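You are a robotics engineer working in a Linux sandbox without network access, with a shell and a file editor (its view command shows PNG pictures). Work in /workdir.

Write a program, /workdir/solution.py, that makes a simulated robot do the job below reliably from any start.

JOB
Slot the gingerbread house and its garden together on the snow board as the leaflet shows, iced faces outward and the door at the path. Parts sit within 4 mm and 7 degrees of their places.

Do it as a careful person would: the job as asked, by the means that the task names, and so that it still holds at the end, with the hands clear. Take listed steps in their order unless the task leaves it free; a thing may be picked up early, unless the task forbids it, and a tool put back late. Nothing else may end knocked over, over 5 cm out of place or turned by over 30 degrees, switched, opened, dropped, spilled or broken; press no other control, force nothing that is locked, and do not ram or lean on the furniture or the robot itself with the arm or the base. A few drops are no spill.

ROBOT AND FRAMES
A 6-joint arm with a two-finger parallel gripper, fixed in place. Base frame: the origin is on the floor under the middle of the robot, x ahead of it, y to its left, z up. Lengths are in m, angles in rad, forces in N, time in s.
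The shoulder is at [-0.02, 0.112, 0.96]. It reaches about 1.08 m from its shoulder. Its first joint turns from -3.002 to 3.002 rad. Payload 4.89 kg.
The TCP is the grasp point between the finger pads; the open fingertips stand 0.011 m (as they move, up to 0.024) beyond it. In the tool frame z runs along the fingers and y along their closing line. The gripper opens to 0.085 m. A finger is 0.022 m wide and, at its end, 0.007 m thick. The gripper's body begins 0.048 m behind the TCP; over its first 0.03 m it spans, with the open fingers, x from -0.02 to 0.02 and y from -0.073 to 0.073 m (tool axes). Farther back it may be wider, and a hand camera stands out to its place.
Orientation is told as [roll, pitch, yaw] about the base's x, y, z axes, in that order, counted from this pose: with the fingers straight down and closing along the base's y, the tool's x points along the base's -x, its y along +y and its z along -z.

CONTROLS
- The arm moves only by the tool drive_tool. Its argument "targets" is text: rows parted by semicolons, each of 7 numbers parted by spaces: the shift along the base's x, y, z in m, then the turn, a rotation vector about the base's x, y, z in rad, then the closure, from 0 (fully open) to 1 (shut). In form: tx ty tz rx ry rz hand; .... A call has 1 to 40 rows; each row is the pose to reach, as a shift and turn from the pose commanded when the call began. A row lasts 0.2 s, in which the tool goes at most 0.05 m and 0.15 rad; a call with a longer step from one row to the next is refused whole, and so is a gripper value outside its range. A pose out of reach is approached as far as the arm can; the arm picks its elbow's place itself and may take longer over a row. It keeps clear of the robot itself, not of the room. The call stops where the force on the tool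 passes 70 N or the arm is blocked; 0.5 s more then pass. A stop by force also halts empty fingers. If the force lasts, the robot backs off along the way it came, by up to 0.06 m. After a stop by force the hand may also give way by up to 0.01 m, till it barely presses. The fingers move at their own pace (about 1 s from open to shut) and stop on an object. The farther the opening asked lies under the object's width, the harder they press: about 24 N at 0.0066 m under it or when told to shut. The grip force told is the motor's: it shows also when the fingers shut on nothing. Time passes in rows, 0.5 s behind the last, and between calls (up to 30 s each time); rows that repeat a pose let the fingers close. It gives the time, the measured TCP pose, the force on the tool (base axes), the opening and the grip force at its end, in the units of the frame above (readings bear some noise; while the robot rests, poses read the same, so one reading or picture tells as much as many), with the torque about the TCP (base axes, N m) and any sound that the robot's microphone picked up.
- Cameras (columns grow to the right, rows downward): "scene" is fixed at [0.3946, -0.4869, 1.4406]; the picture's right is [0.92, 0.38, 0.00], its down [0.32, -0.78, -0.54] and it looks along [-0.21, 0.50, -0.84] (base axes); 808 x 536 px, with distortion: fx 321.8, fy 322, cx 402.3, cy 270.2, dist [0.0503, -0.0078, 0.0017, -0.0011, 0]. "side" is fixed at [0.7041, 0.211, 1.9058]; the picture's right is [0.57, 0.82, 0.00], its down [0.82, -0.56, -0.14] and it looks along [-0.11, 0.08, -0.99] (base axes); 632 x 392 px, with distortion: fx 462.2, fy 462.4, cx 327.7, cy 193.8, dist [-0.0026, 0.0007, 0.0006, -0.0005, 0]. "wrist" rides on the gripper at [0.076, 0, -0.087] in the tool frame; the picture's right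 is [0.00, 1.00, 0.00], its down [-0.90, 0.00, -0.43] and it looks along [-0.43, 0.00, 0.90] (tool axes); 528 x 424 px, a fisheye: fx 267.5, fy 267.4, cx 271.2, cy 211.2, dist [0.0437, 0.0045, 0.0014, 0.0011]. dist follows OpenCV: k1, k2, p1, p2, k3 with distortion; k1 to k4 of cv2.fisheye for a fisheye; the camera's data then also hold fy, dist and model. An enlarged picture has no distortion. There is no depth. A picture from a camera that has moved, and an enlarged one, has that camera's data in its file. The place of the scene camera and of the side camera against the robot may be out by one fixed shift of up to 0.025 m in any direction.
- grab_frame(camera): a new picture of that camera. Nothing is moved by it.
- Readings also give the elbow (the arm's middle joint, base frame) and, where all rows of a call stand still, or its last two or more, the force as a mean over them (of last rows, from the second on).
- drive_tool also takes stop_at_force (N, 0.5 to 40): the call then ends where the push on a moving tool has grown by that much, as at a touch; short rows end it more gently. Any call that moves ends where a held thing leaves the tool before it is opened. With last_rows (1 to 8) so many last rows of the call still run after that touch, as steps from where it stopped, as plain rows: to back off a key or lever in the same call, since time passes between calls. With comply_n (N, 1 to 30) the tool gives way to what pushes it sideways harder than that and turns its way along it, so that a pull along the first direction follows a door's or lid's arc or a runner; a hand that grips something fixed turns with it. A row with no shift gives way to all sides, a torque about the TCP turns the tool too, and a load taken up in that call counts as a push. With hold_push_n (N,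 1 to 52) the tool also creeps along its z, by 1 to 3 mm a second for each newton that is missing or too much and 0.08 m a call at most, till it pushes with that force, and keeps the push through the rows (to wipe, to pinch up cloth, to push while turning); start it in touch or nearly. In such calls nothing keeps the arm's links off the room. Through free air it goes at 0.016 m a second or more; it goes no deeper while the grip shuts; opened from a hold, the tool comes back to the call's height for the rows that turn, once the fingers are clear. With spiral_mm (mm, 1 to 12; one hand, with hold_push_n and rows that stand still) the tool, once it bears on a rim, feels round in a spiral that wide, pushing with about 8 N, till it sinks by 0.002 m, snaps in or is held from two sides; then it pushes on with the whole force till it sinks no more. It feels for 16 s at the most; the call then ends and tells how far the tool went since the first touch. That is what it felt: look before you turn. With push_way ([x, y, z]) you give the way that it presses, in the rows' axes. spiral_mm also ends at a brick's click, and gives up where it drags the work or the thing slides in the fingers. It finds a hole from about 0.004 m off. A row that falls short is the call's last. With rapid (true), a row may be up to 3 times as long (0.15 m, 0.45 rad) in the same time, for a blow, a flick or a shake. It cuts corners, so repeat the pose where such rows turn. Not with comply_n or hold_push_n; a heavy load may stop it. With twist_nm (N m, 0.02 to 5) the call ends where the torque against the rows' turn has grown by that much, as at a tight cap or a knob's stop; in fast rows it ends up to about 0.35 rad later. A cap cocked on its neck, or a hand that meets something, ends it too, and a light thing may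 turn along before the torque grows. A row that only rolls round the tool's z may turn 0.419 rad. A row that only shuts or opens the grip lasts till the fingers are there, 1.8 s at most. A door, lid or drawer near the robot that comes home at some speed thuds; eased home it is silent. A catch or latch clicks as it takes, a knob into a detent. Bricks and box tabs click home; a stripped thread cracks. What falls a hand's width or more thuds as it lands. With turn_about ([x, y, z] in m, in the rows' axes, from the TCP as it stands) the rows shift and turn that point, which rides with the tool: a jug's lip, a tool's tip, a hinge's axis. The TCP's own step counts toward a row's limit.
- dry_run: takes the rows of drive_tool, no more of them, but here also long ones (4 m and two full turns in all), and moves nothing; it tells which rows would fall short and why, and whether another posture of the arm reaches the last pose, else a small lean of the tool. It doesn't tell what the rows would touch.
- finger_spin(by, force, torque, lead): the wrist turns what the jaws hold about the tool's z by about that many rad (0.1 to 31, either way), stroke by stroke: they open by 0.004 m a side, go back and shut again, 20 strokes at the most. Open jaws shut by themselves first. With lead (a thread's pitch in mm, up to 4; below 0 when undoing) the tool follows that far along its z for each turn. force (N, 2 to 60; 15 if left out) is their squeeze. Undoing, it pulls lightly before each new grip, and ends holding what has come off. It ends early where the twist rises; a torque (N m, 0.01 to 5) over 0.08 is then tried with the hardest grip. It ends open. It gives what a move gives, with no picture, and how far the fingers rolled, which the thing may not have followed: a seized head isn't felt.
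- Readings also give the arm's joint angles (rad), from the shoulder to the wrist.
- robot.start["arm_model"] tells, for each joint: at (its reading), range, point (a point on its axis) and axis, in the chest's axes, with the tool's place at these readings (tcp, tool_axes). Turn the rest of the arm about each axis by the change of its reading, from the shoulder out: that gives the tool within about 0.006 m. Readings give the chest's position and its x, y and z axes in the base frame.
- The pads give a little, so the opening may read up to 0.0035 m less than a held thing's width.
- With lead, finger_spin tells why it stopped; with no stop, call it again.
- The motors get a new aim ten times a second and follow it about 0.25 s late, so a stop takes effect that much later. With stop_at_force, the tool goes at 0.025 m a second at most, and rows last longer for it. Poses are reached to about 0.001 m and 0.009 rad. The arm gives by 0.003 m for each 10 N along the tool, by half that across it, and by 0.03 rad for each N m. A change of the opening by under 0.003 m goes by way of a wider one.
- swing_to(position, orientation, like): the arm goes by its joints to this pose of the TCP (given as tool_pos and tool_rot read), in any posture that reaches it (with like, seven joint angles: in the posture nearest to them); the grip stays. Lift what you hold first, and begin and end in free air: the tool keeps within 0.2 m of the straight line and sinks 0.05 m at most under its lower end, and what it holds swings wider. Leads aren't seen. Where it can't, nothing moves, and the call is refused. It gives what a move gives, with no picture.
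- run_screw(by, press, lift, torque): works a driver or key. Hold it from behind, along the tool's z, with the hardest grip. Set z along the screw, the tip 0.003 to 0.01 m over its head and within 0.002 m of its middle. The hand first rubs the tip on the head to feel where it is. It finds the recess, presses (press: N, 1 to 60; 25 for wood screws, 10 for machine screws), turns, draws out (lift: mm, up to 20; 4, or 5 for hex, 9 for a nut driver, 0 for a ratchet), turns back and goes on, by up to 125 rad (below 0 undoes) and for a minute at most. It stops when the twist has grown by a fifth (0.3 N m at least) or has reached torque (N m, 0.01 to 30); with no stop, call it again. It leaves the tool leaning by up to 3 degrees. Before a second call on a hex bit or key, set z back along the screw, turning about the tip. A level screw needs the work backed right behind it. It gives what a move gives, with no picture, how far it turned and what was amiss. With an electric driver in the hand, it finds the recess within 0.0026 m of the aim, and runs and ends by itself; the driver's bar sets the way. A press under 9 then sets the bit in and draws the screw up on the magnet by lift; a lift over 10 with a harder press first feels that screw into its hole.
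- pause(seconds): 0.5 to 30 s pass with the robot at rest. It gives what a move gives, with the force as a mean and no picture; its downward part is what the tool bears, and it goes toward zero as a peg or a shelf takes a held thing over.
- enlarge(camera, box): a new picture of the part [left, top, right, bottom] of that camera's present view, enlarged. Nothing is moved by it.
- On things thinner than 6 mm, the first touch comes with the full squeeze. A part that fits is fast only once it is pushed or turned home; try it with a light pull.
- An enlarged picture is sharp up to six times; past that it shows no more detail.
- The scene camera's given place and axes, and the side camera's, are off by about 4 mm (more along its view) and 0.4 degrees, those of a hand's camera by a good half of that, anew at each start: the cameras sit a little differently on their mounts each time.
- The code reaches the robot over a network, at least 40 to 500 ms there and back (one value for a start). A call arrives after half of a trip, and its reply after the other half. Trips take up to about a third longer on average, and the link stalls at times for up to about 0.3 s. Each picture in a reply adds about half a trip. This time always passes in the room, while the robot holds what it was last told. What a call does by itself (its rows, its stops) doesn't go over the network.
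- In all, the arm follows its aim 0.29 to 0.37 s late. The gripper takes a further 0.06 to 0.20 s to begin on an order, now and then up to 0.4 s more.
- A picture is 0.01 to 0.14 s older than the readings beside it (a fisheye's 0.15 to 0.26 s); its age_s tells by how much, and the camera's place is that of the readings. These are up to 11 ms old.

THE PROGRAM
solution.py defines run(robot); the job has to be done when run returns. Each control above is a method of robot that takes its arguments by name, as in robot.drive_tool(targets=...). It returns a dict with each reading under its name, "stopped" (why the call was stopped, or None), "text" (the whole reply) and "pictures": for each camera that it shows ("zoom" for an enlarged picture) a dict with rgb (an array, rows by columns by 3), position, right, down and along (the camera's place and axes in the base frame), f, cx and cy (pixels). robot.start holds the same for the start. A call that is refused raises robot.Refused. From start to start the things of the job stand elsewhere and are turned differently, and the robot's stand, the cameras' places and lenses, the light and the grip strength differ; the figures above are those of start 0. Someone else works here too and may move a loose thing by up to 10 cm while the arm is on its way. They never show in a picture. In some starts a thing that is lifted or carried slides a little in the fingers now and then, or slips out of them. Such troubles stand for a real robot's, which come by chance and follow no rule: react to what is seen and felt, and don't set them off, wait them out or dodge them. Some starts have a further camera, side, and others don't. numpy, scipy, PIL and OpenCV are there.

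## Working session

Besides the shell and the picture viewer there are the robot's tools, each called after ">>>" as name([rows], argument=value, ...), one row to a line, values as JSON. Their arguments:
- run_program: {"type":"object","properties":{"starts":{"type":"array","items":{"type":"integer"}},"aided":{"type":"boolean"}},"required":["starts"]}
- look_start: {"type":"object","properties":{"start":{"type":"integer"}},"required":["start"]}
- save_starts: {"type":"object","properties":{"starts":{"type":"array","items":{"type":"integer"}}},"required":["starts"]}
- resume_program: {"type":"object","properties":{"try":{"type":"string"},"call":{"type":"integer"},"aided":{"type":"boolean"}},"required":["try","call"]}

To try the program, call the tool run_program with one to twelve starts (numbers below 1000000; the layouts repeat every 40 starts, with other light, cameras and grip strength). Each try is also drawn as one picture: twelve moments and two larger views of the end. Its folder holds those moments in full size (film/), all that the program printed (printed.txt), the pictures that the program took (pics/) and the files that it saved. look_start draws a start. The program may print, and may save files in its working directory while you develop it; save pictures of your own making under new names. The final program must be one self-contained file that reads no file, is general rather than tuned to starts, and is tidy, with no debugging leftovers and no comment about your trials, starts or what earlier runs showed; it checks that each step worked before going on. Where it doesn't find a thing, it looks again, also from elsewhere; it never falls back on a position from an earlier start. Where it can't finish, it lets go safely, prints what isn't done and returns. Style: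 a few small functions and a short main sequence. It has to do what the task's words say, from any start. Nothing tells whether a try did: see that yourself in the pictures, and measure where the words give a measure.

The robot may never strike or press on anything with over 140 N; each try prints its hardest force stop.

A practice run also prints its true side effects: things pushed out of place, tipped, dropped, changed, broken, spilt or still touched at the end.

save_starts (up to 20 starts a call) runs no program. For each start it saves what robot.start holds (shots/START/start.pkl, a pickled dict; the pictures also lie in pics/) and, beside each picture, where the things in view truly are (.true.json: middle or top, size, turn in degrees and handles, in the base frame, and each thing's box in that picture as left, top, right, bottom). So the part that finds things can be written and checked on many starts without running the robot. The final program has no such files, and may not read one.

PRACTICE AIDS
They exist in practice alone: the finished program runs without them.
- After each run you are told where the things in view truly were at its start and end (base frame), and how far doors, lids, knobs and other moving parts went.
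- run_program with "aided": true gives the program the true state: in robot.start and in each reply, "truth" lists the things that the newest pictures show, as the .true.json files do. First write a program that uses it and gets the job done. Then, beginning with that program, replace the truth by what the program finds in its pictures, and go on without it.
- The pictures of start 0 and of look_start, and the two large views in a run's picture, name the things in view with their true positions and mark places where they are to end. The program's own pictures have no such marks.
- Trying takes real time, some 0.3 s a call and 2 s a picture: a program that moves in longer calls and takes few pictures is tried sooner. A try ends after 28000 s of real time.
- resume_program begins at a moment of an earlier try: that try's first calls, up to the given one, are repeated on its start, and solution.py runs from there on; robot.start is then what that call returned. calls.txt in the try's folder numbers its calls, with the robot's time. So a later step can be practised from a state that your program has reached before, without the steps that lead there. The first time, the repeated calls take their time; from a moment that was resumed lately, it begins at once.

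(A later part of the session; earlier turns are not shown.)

```bash
cd /workdir && cat > tr.sh <<'E'
#!/bin/bash
# tr.sh run fromcall [lines]
awk -v c=$2 '{split($1,a,"["); if (a[2]+0>=c) print}' runs/$1/trace.txt | grep -v "track\|STOPPED row .*force on\|inspect False\|lower True" | sed 's/belief-true/bt/; s/  */ /g' | cut -c1-150 | awk '{k=$3 $4 $5; if (k!=p || $3!="travel") print; p=k}' | head -${3:-30}
E
chmod +x tr.sh; grep -n "DONE pointed" runs/021_start{1,4,9,10}/trace.txt; ./tr.sh 021_start1 470 24; echo; ./tr.sh 021_start4 385 30
```

```text
runs/021_start1/trace.txt:248:[462 t964] do DONE pointed fir cpu 8
runs/021_start4/trace.txt:196:[385 t810] do DONE pointed fir cpu 8
runs/021_start9/trace.txt:210:[402 t831] do DONE pointed fir cpu 9
runs/021_start10/trace.txt:197:[409 t818] do DONE pointed fir cpu 7
runs/021_start10/trace.txt:305:[627 t1284] do DONE pointed fir cpu 2
[470 t987] showing_pose from hover [70. 90.] cpu 1.9
[474 t996] check_hold met 0.81 moved [-0.49 0.28 0.1 ] [ 0.03 -0.4 1.39] w 17.9 sq 15.8 bt [-0.1 -0.5 1.1] tilt 0
[477 t1003] follow lollipop met 0.60 2
[477 t1003] check_hold met 0.60 moved [ 0.02 0.04 -0.01] [-0.03 0. 0.02] w 17.9 sq 15.2 bt [ 0.2 -0.4 1.1] tilt 0
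[482 t1011] follow lollipop met 0.58 2
[482 t1011] check_hold met 0.58 moved [0.03 0.04 0.03] [-0.01 -0. 0.03] w 17.9 sq 15.8 bt [ 0.1 -0.3 0.4] tilt 1
[482 t1011] sits True [ 0.32 -0.18 0.92] [ 0.07 -0.03 -0.16] bt [ 0.1 -0.3 0.4] tilt 1
[484 t1016] put True on board
[490 t1028] sits True [-0.39 -0.35 1.07] [ 0.5 -0.55 -0. ] bt [-0. 0.2 1.5] tilt 1
[490 t1028] inspect True
[490 t1028] do DONE lollipop cpu 10
[490 t1028] direct lollipop [664.2 -62.4 748.8] yaw 114.0: lean 28>52 cpu 1.2
[494 t1042] check_place True moved [0.22 0.34 0.57] [ -0.02 -16.88 0.34] bt [-1.6 1.9 -5.8] tilt 81
[494 t1042] direct lollipop [663.7 -62. 748.7] yaw 114.0: lean 0>63 cpu 0.8
[496 t1045] check_place True moved [-0.06 -0.01 0.07] [ 0.02 -0.42 0. ] bt [-1.6 2. -5.8] tilt 81
[499 t1051] close_on True width 17.7 squeeze 15.4 force [0.2 0.1 0.4]
[500 t1053] showing_pose from hover [ 83. 106.] cpu 1.0
[504 t1062] check_hold met 0.88 moved [-1.5 0.43 -0.18] [ 1.17 17.88 7.6 ] w 17.7 sq 15.8 bt [0.3 0.6 0.4] tilt 81
[504 t1062] put False on board

[385 t810] sits True [0.47 0.95 1.39] [ 0.42 -0.29 0.04] bt [0.1 0.7 0.7] tilt 0
[385 t810] inspect True
[385 t810] do DONE pointed fir cpu 8
[385 t810] direct lollipop [871.3 603.9 749.4] yaw 155.9: lean 28>57 cpu 0.2
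[388 t820] check_place True moved [0.34 0.27 0.16] [ -1.57 -17.38 0.41] bt [-1.7 0.4 -5.1] tilt 81
[388 t820] direct lollipop [871. 603.8 749.1] yaw 157.5: lean 28>41 cpu 0.2
[390 t822] check_place True moved [ 0.2 0.18 -0.18] [-0.07 -0.3 -0. ] bt [-1.7 0.2 -5.4] tilt 81
[395 t830] close_on True width 18.1 squeeze 14.5 force [0.7 0.8 1.3]
[396 t832] showing_pose from hover [91. 0.] cpu 1.2
[399 t840] follow lollipop met 0.57 2
[399 t840] check_hold met 0.57 moved [0.11 0.31 0.05] [1.15 0.69 0.41] w 18.1 sq 14.1 bt [-1. 6.1 -0. ] tilt 17
[402 t845] check_hold met 0.80 moved [-0.02 0.04 -0.01] [0.09 0.03 0.01] w 18.1 sq 14.7 bt [-1.1 5.5 0.4] tilt 16
[408 t856] lower False at [0.48 0.46 9.84] [-0.17 -0.26 0.08] dF [0.3 0.9 2.7]
[409 t857] showing_pose from hover [91. 0.] cpu 1.3
[412 t862] follow lollipop met 0.58 2
[412 t862] check_hold met 0.58 moved [-0.03 -0.03 0.05] [-0.1 -0.03 -0. ] w 18.1 sq 13.9 bt [-0.3 5.8 -0.3] tilt 17
[415 t866] check_hold met 0.82 moved [-0.04 0.04 0.01] [-0.14 0.03 0.02] w 18.1 sq 14.5 bt [-0.8 6.3 -0. ] tilt 17
[419 t875] lower False at [-0.36 -0.58 9.21] [-0.46 -0.29 0.02] dF [ 0.5 -0.5 -1.4]
[421 t875] check_hold met 0.87 moved [0.05 0.09 0.11] [ 0.03 -0.01 0.01] w 18.1 sq 13.2 bt [-0. 6.8 -0.5] tilt 19
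[421 t875] sits False [ 0.15 -1. 9.31] [-0.46 -0.34 -0.04] bt [-0. 6.8 -0.5] tilt 19
[422 t878] showing_pose from hover [91. 0.] cpu 1.4
[425 t882] follow lollipop met 0.56 2
[425 t882] check_hold met 0.56 moved [0.05 0.08 0.06] [ 1.07 -0.15 0.05] w 18.1 sq 14.7 bt [-0.9 6.2 -0.2] tilt 20
[428 t886] check_hold met 0.84 moved [0.01 0.02 0.01] [0. 0. 0.] w 18.1 sq 14.6 bt [-0.2 6.5 -0.2] tilt 20
[434 t896] lower False at [ 0.61 -0.19 9.26] [-0.3 0.06 -0.28] dF [-0.8 0.8 2.6]
[440 t909] check_base moved [0.07 0.73 0. ] [ 0. 0. -0.04]
[440 t909] showing_pose from hover [91. 0.] cpu 1.0
[443 t922] follow lollipop met 0.55 2
[443 t922] check_hold met 0.55 moved [ 0.01 -0.01 -0. ] [ 0.07 -0.01 -0.06] w 18.1 sq 14.6 bt [-0.5 6.8 -0.4] tilt 20
[446 t927] check_hold met 0.75 moved [ 0.07 0.04 -0. ] [ 0.02 -0. 0.01] w 18.1 sq 14.2 bt [-0.4 7. -1. ] tilt 20
```

```bash
cd /workdir; ls; wc -l src/*.py; cat build.sh; cat src/a_core.py src/b_shapes.py
```

```text
build.sh
cal0.npy
dev.py
ed.py
geo.py
grid.py
lib0.py
mont.py
o1.txt
o2.txt
off.py
pics
probe1.py
probe2.py
probe3.py
runs
shots
show.py
sm.py
solution.py
src
src_018
start0
t1.py
t10.py
t11.py
t12.py
t13.py
t14.py
t15.py
t16.py
t17.py
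t18.py
t19.py
t2.py
t20.py
t21.py
t22.py
t23.py
t24.py
t25.py
t26.py
t27.py
t28.py
t29.py
t3.py
t30.py
t31.py
t32.py
t33.py
t34.py
t4.py
t5.py
t6.py
t7.py
t8.py
t9.py
tab.py
tmp_m.png
tmp_n.png
tr.sh
v1.py
v2.py
v3.py
   79 src/a_core.py
  231 src/b_shapes.py
  135 src/c_arm.py
  171 src/d_plan.py
  287 src/e_vision.py
  195 src/f_find.py
  236 src/g_scout.py
  357 src/h_job.py
 1691 total
#!/bin/bash
# build.sh [extra files]: concatenates the sources
cat src/*.py "$@" > solution.py && python -c "import ast;ast.parse(open('solution.py').read())" && wc -l solution.py
"""Builds the gingerbread house and its garden in the order of the leaflet.

Lengths are in mm and poses are 4 x 4 matrices. Things are found by fitting the edges of their
shapes to pictures of the hand camera, which is first calibrated on the snow board.
"""
from collections import namedtuple
from contextlib import suppress
from functools import cache
from itertools import chain, islice, product

import cv2
import numpy as np
from scipy.linalg import block_diag
from scipy.ndimage import gaussian_filter, gaussian_filter1d
from scipy.spatial.transform import Rotation

X, Y, Z = np.eye(3)
deg = np.radians
inv = np.linalg.inv
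norm = np.linalg.norm


class Trouble(Exception):
    """A step could not be done."""


# ---------------------------------------------------------------- poses

def pose(position=(0, 0, 0), turn=(0, 0, 0)):
    matrix = np.eye(4)
    matrix[:3, :3] = cv2.Rodrigues(np.array(turn, float))[0]
    matrix[:3, 3] = position
    return matrix


def frame(position, x_axis, z_axis):
    matrix = pose(position)
    z_axis = unit(z_axis)
    y_axis = unit(np.cross(z_axis, x_axis))
    matrix[:3, :3] = np.column_stack([np.cross(y_axis, z_axis), y_axis, z_axis])
    return matrix


def shift(x=0.0, y=0.0, z=0.0):
    return pose((x, y, z))


def spin(axis, degrees):
    return pose(turn=np.asarray(axis) * deg(degrees))


def unit(vector):
    return np.asarray(vector, float) / (norm(vector, axis=-1, keepdims=True) + 1e-12)


def apply(matrix, points):
    return np.asarray(points, float) @ matrix[:3, :3].T + matrix[:3, 3]


def spot(matrix):
    return matrix[:3, 3]


def turn_of(matrix):
    return Rotation.from_matrix(matrix[:3, :3]).as_rotvec()


def heading(vector):
    return np.degrees(np.arctan2(vector[1], vector[0]))


def apart(a, b):
    """Distance and angle in degrees between two poses."""
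    return norm(spot(a) - spot(b)), np.degrees(norm(turn_of(inv(a) @ b)))


def grid(*axes):
    return np.array(list(product(*axes)), float)


# ---------------------------------------------------------------- solids

def wound(ring, sense):
    ring = np.array(ring, float)
    return ring if sense * cv2.contourArea(np.float32(ring), True) > 0 else ring[::-1]


def box(x, y, width, height):
    return [(x + i * width / 2, y + j * height / 2) for i, j in ((-1, -1), (1, -1), (1, 1), (-1, 1))]


def circle(radius, corners=24):
    return radius * np.exp(2j * np.pi * np.arange(corners) / corners).view(float).reshape(-1, 2)


def mirrored(half):
    return list(half) + [(-x, y) for x, y in half[::-1] if x]


def dotted(starts, ends, spacing):
    """Points spread over line segments, and the number of the segment for each."""
    counts = np.ceil(norm(ends - starts, axis=1) / spacing).astype(int)
    index = np.repeat(np.arange(len(starts)), counts)
    share = np.concatenate([(np.arange(count) + 0.5) / count for count in counts] + [[]])
    return starts[index] + share[:, None] * (ends - starts)[index], index


class Prism:
    """An outline with holes in the xy plane, drawn out along z."""

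    def __init__(self, colour, outline, z_range, holes=()):
        rings = [wound(outline, 1)] + [wound(hole, -1) for hole in holes]
        self.colour = colour
        self.start = np.vstack(rings)
        self.run = np.vstack([np.roll(ring, -1, 0) - ring for ring in rings])
        self.normal = np.cross(np.pad(unit(self.run), ((0, 0), (0, 1))), Z)
        self.normal_before = np.cross(np.pad(unit(np.vstack([r - np.roll(r, 1, 0) for r in rings])),
                                             ((0, 0), (0, 1))), Z)
        self.low = np.append(self.start.min(0), z_range[0])
        self.high = np.append(self.start.max(0), z_range[1])
        self.corners = np.array([(x, y, z) for x, y in rings[0] for z in z_range])

    def distance(self, points):
        """Distance from the surface, below 0 inside."""
        u, v = points[:, :1] - self.start[:, 0], points[:, 1:2] - self.start[:, 1]
        du, dv = self.run.T
        share = np.clip((u * du + v * dv) / (du * du + dv * dv), 0, 1)
        gap = np.hypot(u - share * du, v - share * dv).min(1)
        inside = (((v < 0) != (v < dv)) & ((u * dv - v * du) * dv < 0)).sum(1) % 2
        flat = np.where(inside, -gap, gap)
        tall = np.maximum(self.low[2] - points[:, 2], points[:, 2] - self.high[2])
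        return np.where((flat > 0) & (tall > 0), np.hypot(flat, tall), np.maximum(flat, tall))

    def contour(self, eye, spacing):
        """Points and outward directions of the edges that stand against the background.

        White on white shows only as shade, so of board and table the rims of the top face are taken instead.
        """
        low = np.column_stack([self.start, np.full(len(self.start), self.low[2])])
        run, rise = np.pad(self.run, ((0, 0), (0, 1))), Z * (self.high[2] - self.low[2])
        facing = np.sum((eye - low) * self.normal, 1) > 0
        facing_before = np.sum((eye - low) * self.normal_before, 1) > 0
        convex = np.cross(self.normal_before, self.normal)[:, 2] > 0
        starts, ends = np.vstack([low + rise, low, low]), np.vstack([low + rise + run, low + run, low + rise])
        outward = np.vstack([self.normal + Z, self.normal - Z, self.normal + self.normal_before])
        seen = np.concatenate([facing != (eye[2] > self.high[2]), facing != (eye[2] < self.low[2]),
                               (facing != facing_before) & convex])
        if self.colour in ('snow', 'table'):
            outward[:, 2], seen = 0, np.arange(len(seen)) < len(low)
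        points, index = dotted(starts[seen], ends[seen], spacing)
        along, outward = unit(ends - starts)[seen][index], unit(outward)[seen][index]
        across = unit(np.cross(along, eye - points))
        return points, across * np.sign(np.sum(across * outward, 1))[:, None]

    def beads(self):
        """Balls (x, y, z, radius) that fill the solid out roughly."""
        size = self.high - self.low
        radius = size.min() / 2
        cells = grid(*[np.linspace(low + radius, high - radius, int(length / 7) + 1)
                       for low, high, length in zip(self.low, self.high, size)])
        cells = cells[self.distance(cells) < -0.4 * radius]
        return np.column_stack([cells, np.full(len(cells), radius)])


class Ball:
    def __init__(self, colour, centre, radius):
        self.colour, self.centre, self.radius = colour, np.array(centre, float), radius
        self.low, self.high = self.centre - radius, self.centre + radius
        self.corners = grid(*zip(self.low, self.high))

    def distance(self, points):
        return norm(points - self.centre, axis=1) - self.radius

    def contour(self, eye, spacing):
        sight, sine = unit(eye - self.centre), self.radius / norm(eye - self.centre)
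        radial = circle(1, int(7 * self.radius / spacing) + 1) @ frame(eye, (0.5, 0.7, 0.1), sight)[:3, :2].T
        outward = sight * sine + radial * np.sqrt(1 - sine ** 2)
        return self.centre + self.radius * outward, outward

    def beads(self):
        return np.array([[*self.centre, self.radius]])


class Scallops:
    """The lines of icing on a roof panel."""
    colour = 'icing'

    def __init__(self):
        rows, y = grid((-41.25, -25.1, 15.45, 31.6), np.arange(-57, 58, 3)).T
        sine, cosine = np.sin(y * np.pi / 20.17), np.cos(y * np.pi / 20.17)
        smooth = abs(sine) > 0.3
        self.points = np.column_stack([rows + 10.9 * abs(sine), y, np.full(len(y), 7.3)])[smooth]
        self.along = (Y + np.outer(1.7 * np.sign(sine) * cosine, X))[smooth]

    def contour(self, eye, spacing):
        across = unit(np.cross(self.along, eye - self.points))
        return np.vstack([self.points + 0.9 * across, self.points - 0.9 * across]), np.vstack([across, -across])


class Thing:
    """Solids that move together, where they are believed to be, and the board or rack that they stand in."""

    def __init__(self, kind, where, base=None):
        self.kind, self.pose, self.base = kind, where, base
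        self.solids, self.lift = SHAPES[kind], 26 * Z

    def middle(self):
        return apply(self.pose, (self.solids[0].low + self.solids[0].high) / 2)

    def radius(self):
        return norm(self.solids[0].high - self.solids[0].low) / 2

    def beads(self):
        return np.vstack([solid.beads() for solid in self.solids])

    def distance(self, points, enough):
        """How far the points are from the surface, counted up to what is enough."""
        points, distance = apply(inv(self.pose), points), np.zeros(len(points)) + enough
        for solid in self.solids:
            near = np.maximum(solid.low - points, points - solid.high).max(1) < distance
            if near.any():
                distance[near] = np.minimum(distance[near], solid.distance(points[near]))
        return distance

    def gap(self, beads, enough):
        """The smallest gap to the balls (x, y, z, radius), counted up to what is enough."""
        return np.min(self.distance(beads[:, :3], enough + beads[:, 3]) - beads[:, 3])

    def crossings(self, starts, ends):
        """Each solid's colour, and the share of the way from the starts to the ends at which it is met, or inf."""
        starts, ends = np.broadcast_arrays(apply(inv(self.pose), starts), apply(inv(self.pose), ends))
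        ray = ends - starts + 1e-9
        for solid in self.solids:
            limits = np.stack([(solid.low - starts) / ray, (solid.high - starts) / ray])
            enter, leave = np.maximum(limits.min(0).max(1), 0), np.minimum(limits.max(0).min(1), 1)
            near, met = leave > enter, np.full(len(ray), np.inf)
            if near.any():
                steps = enter[near, None] + (leave - enter)[near, None] * np.linspace(0.03, 0.97, 16)
                probes = starts[near, None] + steps[..., None] * ray[near, None]
                met[near] = np.where(solid.distance(probes.reshape(-1, 3)).reshape(-1, 16) < -0.02, steps, np.inf).min(1)
            yield solid.colour, met

    def hides(self, points, eye):
        return np.isfinite([met for _, met in self.crossings(points, eye)]).any(0)

    def outline(self, eye, things):
        """Colour, points and outward directions of each contour, where the eye sees it against another colour."""
        spacing, things = np.clip(self.radius() / 35, 1, 4), {self, *things}
        for solid in self.solids + ([SCALLOPS] if self.kind == 'roof' else []):
            points, outward = solid.contour(apply(inv(self.pose), eye), spacing)
            points, outward = apply(self.pose, points), outward @ self.pose[:3, :3].T
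            shown = np.ones(len(points), bool)
            for thing in things:
                shown[shown] = ~thing.hides((points + 0.15 * outward)[shown], eye)
            if solid.colour in LOOK_ALIKES:
                beside = eye + 2000 * unit((points + 1.5 * outward)[shown] - eye)
                colours, met = zip((None, np.ones(len(beside))), *chain(*[t.crossings(eye, beside) for t in things]))
                shown[shown] = ~np.isin(colours, LOOK_ALIKES[solid.colour])[np.argmin(met, 0)]
            yield solid.colour, points[shown], outward[shown]


# ---------------------------------------------------------------- the kit

def plate(half_outline, holes=()):
    """A biscuit with its bottom edge along x, y up and its iced face toward z."""
    return [Prism('biscuit', mirrored(half_outline), (-3.5, 3.5), holes)]


def slot(x, end, depth):
    """A chamfered slot in an edge that runs toward +x (depth above 0) or toward -x."""
    way = np.sign(depth)
    return [(x + way * across, end + way * deep) for across, deep in
            ((-6.1, 0), (-4.1, 2), (-4.1, abs(depth)), (4.1, abs(depth)), (4.1, 2), (6.1, 0))]


GABLE_SIDE = slot(42, 0, 33) + [(62, 0), (62, 50), (39.6, 72.4), (44.2, 77), (45.6, 82.7), (38.5, 89.8),
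                                (32.9, 88.3), (28.3, 83.7), (0, 112)]
FENCE_GROOVES, HOLES, FIR_GROOVE, HOUSE = [(-97, -82), (53, -82)], [(-48, -82), (4, -82)], (97, -10), (-22, 34)
RACK_ROWS = {'fence': -75, 'fir': -25, 'wall': 25, 'gable': 75}
THICK, SUNK = 16, 11
SHAPES = {
    'table': [Prism('table', box(0, 800, 2400, 1600), (-700, 0))],
    'stand': [Prism('steel', box(-40, -42, 290, 350), (-900, -160)), Prism('steel', circle(80, 8), (-160, 80))],
    'board': [Prism('snow', box(0, 0, 274, 215), (-THICK, 0),
                    [box(HOUSE[0] + x, HOUSE[1], 8, 130) for x in (-42, 42)]
                    + [box(*at, 62, 8) for at in FENCE_GROOVES + [FIR_GROOVE]] + [box(*at, 5, 5) for at in HOLES])],
    'rack': [Prism('wood', box(0, 0, 150, 190), (-THICK, 0))],
    'leaflet': [Prism('paper', [(-97, 0), (97, 0), (97, 265)], (-210, 210))],
    'rest': [Prism('wood', box(0, 0, 88, 28), (0, 4))]
    + [Prism('wood', box(x, y, 8, 7), (4, 14)) for x, y in grid((-40, 40), (-10.5, 10.5))],
    'wall': plate([(64, 0), (64, 74)] + slot(47.2, 74, -31.4)),
    'window gable': plate(GABLE_SIDE),
    'door gable': plate([(0, 44), (7, 42), (12, 37), (14, 30), (14, 0)] + GABLE_SIDE),
    'forked fir': plate([(30, 0), (30, 17), (19.2, 37), (24.8, 37), (13.7, 58), (18.9, 58), (7.8, 77)]
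                        + slot(0, 77, -33.8)[:3]),
    'pointed fir': plate(slot(0, 0, 33.6)[3:] + [(30, 0), (30, 5.5), (19.2, 26), (24.8, 26), (13.7, 47), (18.9, 47),
                                                 (0, 80)]),
    'fence': plate([(30, 0), (30, 37), (22.5, 45), (15, 37), (15, 31), (7.5, 31), (7.5, 37), (0, 45)]),
    'roof': [Prism('biscuit', box(0, 0, 96, 128), (0, 7), [box(0, y, 18, 9.6) for y in (-47.2, 47.2)]),
             Prism('red', circle(8.5), (7, 15.5)), Ball('red', (0, 0, 15.5), 8.5)],
    'stick': [Prism('striped', circle(6), (-55, 55))],
    'lollipop': [Ball('red', (0, 0, 0), 9), Prism('white', circle(2, 12), (-44.3, -8.5)),
                 Ball('white', (0, 0, -45.3), 1.2)],
}
SHAPES.update(panel=SHAPES['roof'][:1], ball=SHAPES['lollipop'][:1])
SCALLOPS = Scallops()
LOOK_ALIKES = {'biscuit': ['biscuit'], 'wood': ['wood', 'biscuit'], 'red': ['red'], 'white': ['snow', 'paper'],
               'striped': ['snow', 'paper']}
STAND = spin(X, 90)
```

```bash
cd /workdir; cat src/c_arm.py src/d_plan.py
```

```text
# ---------------------------------------------------------------- the arm

UPPER_ARM, FOREARM, SIDE_STEP, WRIST_LINK, HAND_LENGTH = 425, 392, 134, 100, 242
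NEAREST, ROLL_LIMIT, BEND_LIMIT = 250, 171, 269
CAMERA = frame((75.7, 0, -87.25), Y, (-0.4304, 0, 0.9027))
FINGERTIP, PADS = 24, shift(z=13)
Posture = namedtuple('Posture', 'span roll slack beads')


def fingertip(opening):
    """How far the fingers' ends stand beyond the TCP."""
    return FINGERTIP - 13 * (max(opening - 10, 0) / 75) ** 2


@cache
def gripper_beads(opening):
    """Balls (x, y, z, radius) that make up fingers, linkage, body and camera in the tool frame."""
    inner, tip = opening / 2, fingertip(opening)
    side = np.vstack([
        grid((-7, 0, 7), [inner + 4], tip - np.arange(4, 38, 6.5), [4]),
        grid((-3, 3), [inner + 8], tip - np.arange(14, 38, 7), [6]),
        grid((-7, 7), [inner + 12], [tip - 46], [12]), grid((-6, 6), [inner + 22], [tip - 54], [13]),
        grid((-6, 6), [0.7 * inner + 30], [tip - 68], [15]), grid((-5, 5), [0.3 * inner + 46], [-68], [16]),
        grid((-5, 5), (12, 32), [-68], [17])])
    body = np.vstack([grid([0], [0], np.arange(-100, -190, -25), [39]), grid([-43], (-12, 12), (-95, -108), [17]),
                      grid((52, 80), (-10, 10), [-99], [18])])
    return np.vstack([side, side * (1, -1, 1, 1), body])


FINGER_SWEEP = np.vstack([gripper_beads(opening) for opening in (19, 52, 85)])


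def carried(matrix, beads):
    return np.column_stack([apply(matrix, beads[:, :3]), beads[:, 3]])


class Arm:
    """The robot's calls in terms of poses, and the geometry of its joints."""

    def __init__(self, robot):
        self.robot = robot
        self.shoulder = 1000 * np.add(robot.start['chest position'], robot.start['arm_model']['point'][0])
        self.read(robot.start)
        self.aim, self.opening = self.pose, self.width

    def read(self, reply):
        turn = Rotation.from_euler('xyz', reply['tool_rot']).as_rotvec()
        self.pose = pose(1000 * np.array(reply['tool_pos']), turn) @ spin(Y, 180)
        self.force, self.width = np.array(reply['ft_force']), 1000 * reply['grip_width']
        self.squeeze = reply['gripper_force']

    def posture(self, tool):
        """How far the arm is stretched, the last joint's angle, the room to their limits, and the wrist's links."""
        along = tool[:3, 2]
        wrist = spot(tool) - HAND_LENGTH * along
        x, y, _ = wrist - self.shoulder
        swing = np.arctan2(y, x) - np.arcsin(min(SIDE_STEP / np.hypot(x, y), 1))
        side = np.array([-np.sin(swing), np.cos(swing), 0])
        ahead = unit(np.cross(along, side))
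        knuckle = wrist - WRIST_LINK * ahead
        reach, outward = knuckle - SIDE_STEP * side - self.shoulder, np.cross(side, Z)
        span = norm(reach)
        bend = (heading((reach[2], reach @ outward)) + heading((ahead @ outward, ahead[2]))
                + np.degrees(np.arccos(np.clip((span ** 2 + FOREARM ** 2 - UPPER_ARM ** 2) / (2 * span * FOREARM), -1, 1))))
        roll = heading((-ahead @ tool[:3, 0], np.cross(tool[:3, 0], ahead) @ along))
        slack = min(UPPER_ARM + FOREARM - span, span - NEAREST, 2 * (ROLL_LIMIT - abs(roll)),
                    3 * (BEND_LIMIT - bend), 300 * (0.95 - abs(along @ side)))
        links = [wrist, knuckle, knuckle - 65 * side, knuckle - SIDE_STEP * side]
        return Posture(span, roll, slack, np.column_stack([links, np.full(4, 58)]))

    def beads(self, tool):
        """Balls that make up the whole arm at that pose."""
        wrist = self.posture(tool).beads
        side, reach = unit(wrist[1, :3] - wrist[3, :3]), wrist[3, :3] - self.shoulder
        ahead = (UPPER_ARM ** 2 - FOREARM ** 2 + reach @ reach) / (2 * norm(reach))
        rise = np.sqrt(max(UPPER_ARM ** 2 - ahead ** 2, 0))
        elbow = self.shoulder + ahead * unit(reach) + rise * unit(np.cross(reach, side))
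        links = np.vstack([np.linspace(self.shoulder, elbow, 9) + SIDE_STEP * side, np.linspace(elbow, wrist[3, :3], 9)])
        return np.vstack([carried(tool, gripper_beads(self.width)), wrist, np.column_stack([links, np.full(18, 58)])])

    def rolled(self, position, along, roll):
        """The pose with the fingers pointing that way and the last joint at that angle."""
        tool = frame(position, (0.6, 0.8, 0.1), along)
        return tool @ spin(Z, roll - self.posture(tool).roll)

    def glide(self, a, b, step=45, turn_step=7):
        """Poses on a straight way from a to b that keeps the last joint within its range."""
        rolls = self.posture(a).roll, self.posture(b).roll
        count = int(max(1, np.ceil(apart(a, b)[0] / step), np.ceil(apart(a, b)[1] / turn_step)))
        while True:
            blends = [(a + share * (b - a), np.interp(share, (0, 1), rolls)) for share in np.arange(1, count + 1) / count]
            poses = [self.rolled(spot(blend), blend[:3, 2], roll) for blend, roll in blends]
            if max(apart(p, q)[1] for p, q in zip([a] + poses, poses)) <= turn_step + 0.1 or count > 300:
                return poses
            count += 1 + count // 10

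    def drive(self, poses, **options):
        """Goes through the poses, one row each; tells whether it got through without a stop."""
        while poses:
            turns = [turn_of(target @ inv(self.aim)) for target in poses[:40]]
            count = next((i for i, turn in enumerate(turns) if norm(turn) > 2), len(turns))
            closure = np.clip(1 - self.opening / 85, 0, 1)
            rows = [' '.join('%.5f' % value for value in (*(spot(target) - spot(self.aim)) / 1000, *turn, closure))
                    for target, turn in zip(poses[:count], turns)]
            reply = self.robot.drive_tool(targets='; '.join(rows), **options)
            self.read(reply)
            self.aim, poses = poses[count - 1], poses[count:]
            if reply['stopped'] or np.greater(apart(self.pose, self.aim), (15, 5)).any():
                self.aim = self.pose
                return False
        return True

    def move(self, *targets, step=45, **options):
        poses = [self.aim]
        for target in targets:
            poses += self.glide(poses[-1], target, step) + [target] * 2
        return self.drive(poses[1:-1], **options)

    def settle(self, target, point=(0, 0, 0), within=0.6):
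        """Nudges the tool till the point, given in the tool frame, is where the target pose has it."""
        for _ in range(4):
            miss = apply(target, point) - apply(self.pose, point)
            twist = turn_of(target @ inv(self.pose))
            twist[abs(twist) < 0.006] = 0
            if norm(miss) < within and not twist.any():
                break
            pivot = pose(apply(target, point))
            self.aim = pivot @ pose(-0.8 * miss, -0.7 * twist) @ inv(pivot) @ target
            self.move(target)

    def open_to(self, opening):
        self.opening = opening
        self.drive([self.aim] * 2)


# ---------------------------------------------------------------- planning

Grip = namedtuple('Grip', 'tool width opening cost')
HOVER, ROOM = 45, 18
GABLE_HOLDS, GABLE_TAB = [(0, 98, 0), (17, 86, 0), (57, 38, -75)], (42.8, 86.9, -45, 16, [0])
FACE_HOLDS = {'wall': [(0, 69, 0), (25, 69, 0), (59, 34, -90)], 'window gable': GABLE_HOLDS, 'door gable': GABLE_HOLDS,
              'fence': [(0, 41, 0), (25, 30, -45)]}
EDGE_HOLDS = {'wall': [(0, 37, 90, 74, (0, 15, 30)), (20, 37, 90, 74, (0, 15, 30))], 'window gable': [GABLE_TAB],
              'door gable': [GABLE_TAB, (38, 16, 0, 48, (0, 15))], 'fence': [(0, 26, 0, 60, (0, 30, 45, 60))],
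              'forked fir': [(0, 58, 0, 38, (30, 45, 60))], 'pointed fir': [(0, 47, 0, 38, (30, 45, 60))]}
PAD_MIDDLE = {0: 11, 15: 7, 30: 2.5, 45: 0, 60: -2}  # by lean: from a pad's lowest corner to where it bears on an edge


class Seat(namedtuple('Seat', 'base local rim clear slack')):
    """A place for a thing on its base: it comes in from the height clear, and is guided from the height rim on."""

    @property
    def pose(self):
        return self.base.pose @ self.local

    @property
    def up(self):
        return self.pose[:3, 2] if 0.5 < self.local[2, 2] < 0.9 else Z

    @property
    def lift(self):
        return self.up * (self.clear + 14)


def face_grips(kind):
    """Grips on both faces of a plate, with the fingers in its plane."""
    for (x, y, way), side, lean, flip in product(FACE_HOLDS.get(kind, []), (1, -1), range(-60, 61, 15), (0, 180)):
        if x or (side > 0 and abs(lean) < 50):
            tool = shift(side * x, y) @ spin(Z, side * way + lean) @ STAND @ spin(Z, flip) @ shift(z=12 - FINGERTIP)
            yield Grip(tool, 7, 19, (abs(lean) + abs(way) + x) / 10)


def edge_grips(kind):
    """Grips across a plate by two of its edges, with fingertips that stay clear of what it lies on."""
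    for (x, y, way, width, leans), side, face in product(EDGE_HOLDS[kind], (1, -1), (0, 180)):
        for lean, sense, depth, flip in product(leans, (1, -1), (2.3, 1.3), (0, 180)):
            if (x or side > 0) and (lean or sense > 0):
                corner = shift(side * x, y) @ spin(Z, side * way + 90) @ spin(Y, face) \
                    @ shift(sense * PAD_MIDDLE[lean], 0, -depth)
                tool = corner @ spin(Y, 180 + sense * lean) @ shift(11 * sense, 0, -fingertip(width)) @ spin(Z, flip)
                yield Grip(tool, width, width + 10, 25 + x / 10 - 2 * depth)


def round_grips(centre, width, floor, leans):
    """Grips from all sides on something round whose centre is that high over its floor, in upright axes."""
    for lean, way, yaw, aside in product(leans, (1, -1), range(0, 360, 15), (0, 5, -5)):
        sine, cosine = np.sin(deg(lean)), np.cos(deg(lean))
        depth = min((floor - 5.5 + 4 * cosine - (7 - aside) * sine) / cosine, 9) if lean else floor - 1.5
        if depth > 4 and (lean or way > 0):
            tool = spin(Z, yaw) @ spin(Y, 180 + way * lean) @ shift(way * aside, 0, depth - FINGERTIP)
            yield Grip(pose(centre) @ tool, width, width + 10, (lean / 20) ** 2 + abs(aside) / 10 + (9 - depth) / 3)


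def grips(thing):
    """The ways to take hold of the thing, as poses of the tool in the thing's frame."""
    if thing.kind == 'roof':
        return list(round_grips((0, 0, 15.5), 18, 8.5, (0, 12, 22, 30, 38, 45)))
    if thing.kind == 'stick':
        return [Grip(shift(z=aside) @ spin(Y, way) @ STAND @ spin(Y, lean) @ shift(z=3 - FINGERTIP), 12, 22,
                     abs(lean) + abs(aside)) for way, lean, aside in product((90, -90), (0, -8, 8), (0, -20, 20))]
    if thing.kind == 'lollipop':
        upright = inv(thing.pose) @ pose(spot(thing.pose)) @ spin(Z, heading(thing.pose[:3, 2]))
        return [grip._replace(tool=upright @ grip.tool) for grip in round_grips((0, 0, 0), 18, 9, (0, 15, 28, 38, 46))]
    if 'fir' in thing.kind:
        return [Grip(shift(*EDGE_HOLDS[thing.kind][0][:2]) @ STAND @ spin(Z, way) @ spin(Y, lean)
                     @ shift(z=9 - abs(lean) / 8 - fingertip(38)), 38, 48, abs(lean) / 3)
                for way in (90, -90) for lean in (0, 10, -10, 20, -20)] + list(edge_grips(thing.kind))
    return [*face_grips(thing.kind), *edge_grips(thing.kind)]


class Planner:
    """Chooses grips and ways that are within reach and clear of the known things."""

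    def __init__(self, arm):
        self.arm, self.things = arm, []
        self.table, self.stand = Thing('table', shift(z=740) @ spin(Z, -90)), Thing('stand', pose(arm.shoulder))

    @property
    def level(self):
        return self.table.pose[2, 3]

    def gap(self, tools, hand, spare=None, enough=ROOM):
        """The smallest gap that the wrist and the hand (balls in the tool frame) keep over these poses."""
        postures = [self.arm.posture(tool) for tool in tools]
        if min(posture.slack for posture in postures) < -3:
            return -np.inf
        beads = np.vstack([carried(tool, hand) for tool in tools] + [posture.beads for posture in postures])
        for thing in (self.table, self.stand, *self.things):
            if thing is not spare and enough > -5:
                enough = thing.gap(beads, enough)
        return enough

    def raised(self, tool, height=0):
        """The pose at that height at least, moved toward or from the shoulder as far as reach demands."""
        tool = shift(z=max(height - tool[2, 3], 0)) @ tool
        inward = unit((self.arm.shoulder - spot(tool)) * (1, 1, 0))
        for _ in range(40):
            span = self.arm.posture(tool).span
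            excess = span - np.clip(span, NEAREST + 8, UPPER_ARM + FOREARM - 4)
            if not excess:
                break
            tool = pose(inward * (excess + 4 * np.sign(excess))) @ tool
        return tool

    def way(self, a, b, hand, spare):
        """Waypoints from a to b, no higher than needed and with the tool upright between them if need be; or None."""
        first, last = (self.gap([end], hand, spare) - 1.5 for end in (a, b))
        heights = np.arange(min(a[2, 3], b[2, 3]), max(a[2, 3], b[2, 3], self.level + 330) + 31, 30)
        for upright, height in product((False, True), heights):
            stops = [a, self.raised(a, height), self.raised(b, height), b]
            if upright:
                stops[2:2] = [self.raised(self.arm.rolled(spot(p), -Z, self.arm.posture(p).roll)) for p in stops[1:3]]
            needs = [first, *[ROOM] * (len(stops) - 3), max(last, -5)]
            if all(self.gap(self.arm.glide(p, q, 12), hand, spare) >= need for p, q, need in zip(stops, stops[1:], needs)):
                return [q for p, q in zip(stops, stops[1:-1]) if max(apart(p, q)) > 0.01 < max(apart(q, b))] + [b]
        return self.roam((a, b), (min(first, 3), min(last, 3)), hand, spare) if last > -5 else None

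    def roam(self, ends, end_gaps, hand, spare):
        """A way out of tight places, found by growing random branches from both ends till they meet; or None."""
        def free(p, q):
            return all(self.gap([tool], hand, spare) >= min(
                ROOM / 2, *[gap + 0.06 * apart(tool, end)[0] for end, gap in zip(ends, end_gaps)])
                for tool in self.arm.glide(p, q, 8))

        chance, trees = np.random.default_rng(0), [[[end]] for end in ends]
        for side in (0, 1) * 300:
            branch = trees[side][chance.integers(len(trees[side]))]
            tip = self.arm.rolled(chance.normal(spot(branch[-1]) + 40 * Z, 45), chance.normal(branch[-1][:3, 2], 0.2),
                                  chance.normal(0.9 * self.arm.posture(branch[-1]).roll, 20))
            if free(branch[-1], tip):
                trees[side].append(branch + [tip])
                other = min(trees[1 - side], key=lambda other: np.dot(apart(other[-1], tip), (1, 3)))
                if free(tip, other[-1]):
                    return (branch + [tip] + other[::-1])[::-1 if side else 1][1:]
        return None

    def grip_gap(self, thing, where, grip, lift):
        """Room for coming to the thing at that place with open fingers, and for lifting it from there."""
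        tool, hand = where @ grip.tool, gripper_beads(grip.opening)
        gap = self.gap([tool], hand, thing, 5)
        if gap > 0:
            gap = min(self.gap([tool @ shift(z=-back) for back in (8, 20, HOVER)], hand, thing, gap),
                      self.gap([pose(lift * share) @ tool for share in (0.5, 1)], gripper_beads(grip.width), thing, gap),
                      Thing(thing.kind, where).gap(carried(tool, hand), 5) + 2.5,
                      *[self.arm.posture(end).slack / 7 for end in (tool, pose(lift) @ tool)])
        return gap

    def picks(self, thing, choices):
        """Those of the grips that have room where the thing is now; tight ones cost more."""
        gaps = [self.grip_gap(thing, thing.pose, grip, thing.lift) for grip in choices]
        return [grip._replace(cost=grip.cost + max(4 - gap, 0)) for grip, gap in zip(choices, gaps) if gap > 0.5]

    def transfer(self, thing, picks, seats, least=0.5):
        """The best pair of one of the grips and one of the seats that leaves that gap at least, or None."""
        options, best = [], (np.inf, None)
        for grip, seat in product(picks, seats):
            tools = self.arm.aim, thing.pose @ grip.tool, seat.pose @ grip.tool
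            if tools[2][2, 2] < -0.45 or least < 0:
                effort = sum(3 - np.sum(p[:3, :3] * q[:3, :3]) for p, q in zip(tools, tools[1:])) / 8
                options.append((grip.cost + effort - 4 * tools[2][2, 2] ** 2, grip, seat))
        for cost, grip, seat in sorted(options, key=lambda option: option[0])[:600]:
            gap = self.grip_gap(thing, seat.pose, grip, seat.lift) if cost < best[0] else least
            if gap > least and cost + max(4 - gap, 0) < best[0]:
                best = cost + max(4 - gap, 0), (grip, seat)
        return best[1]
```

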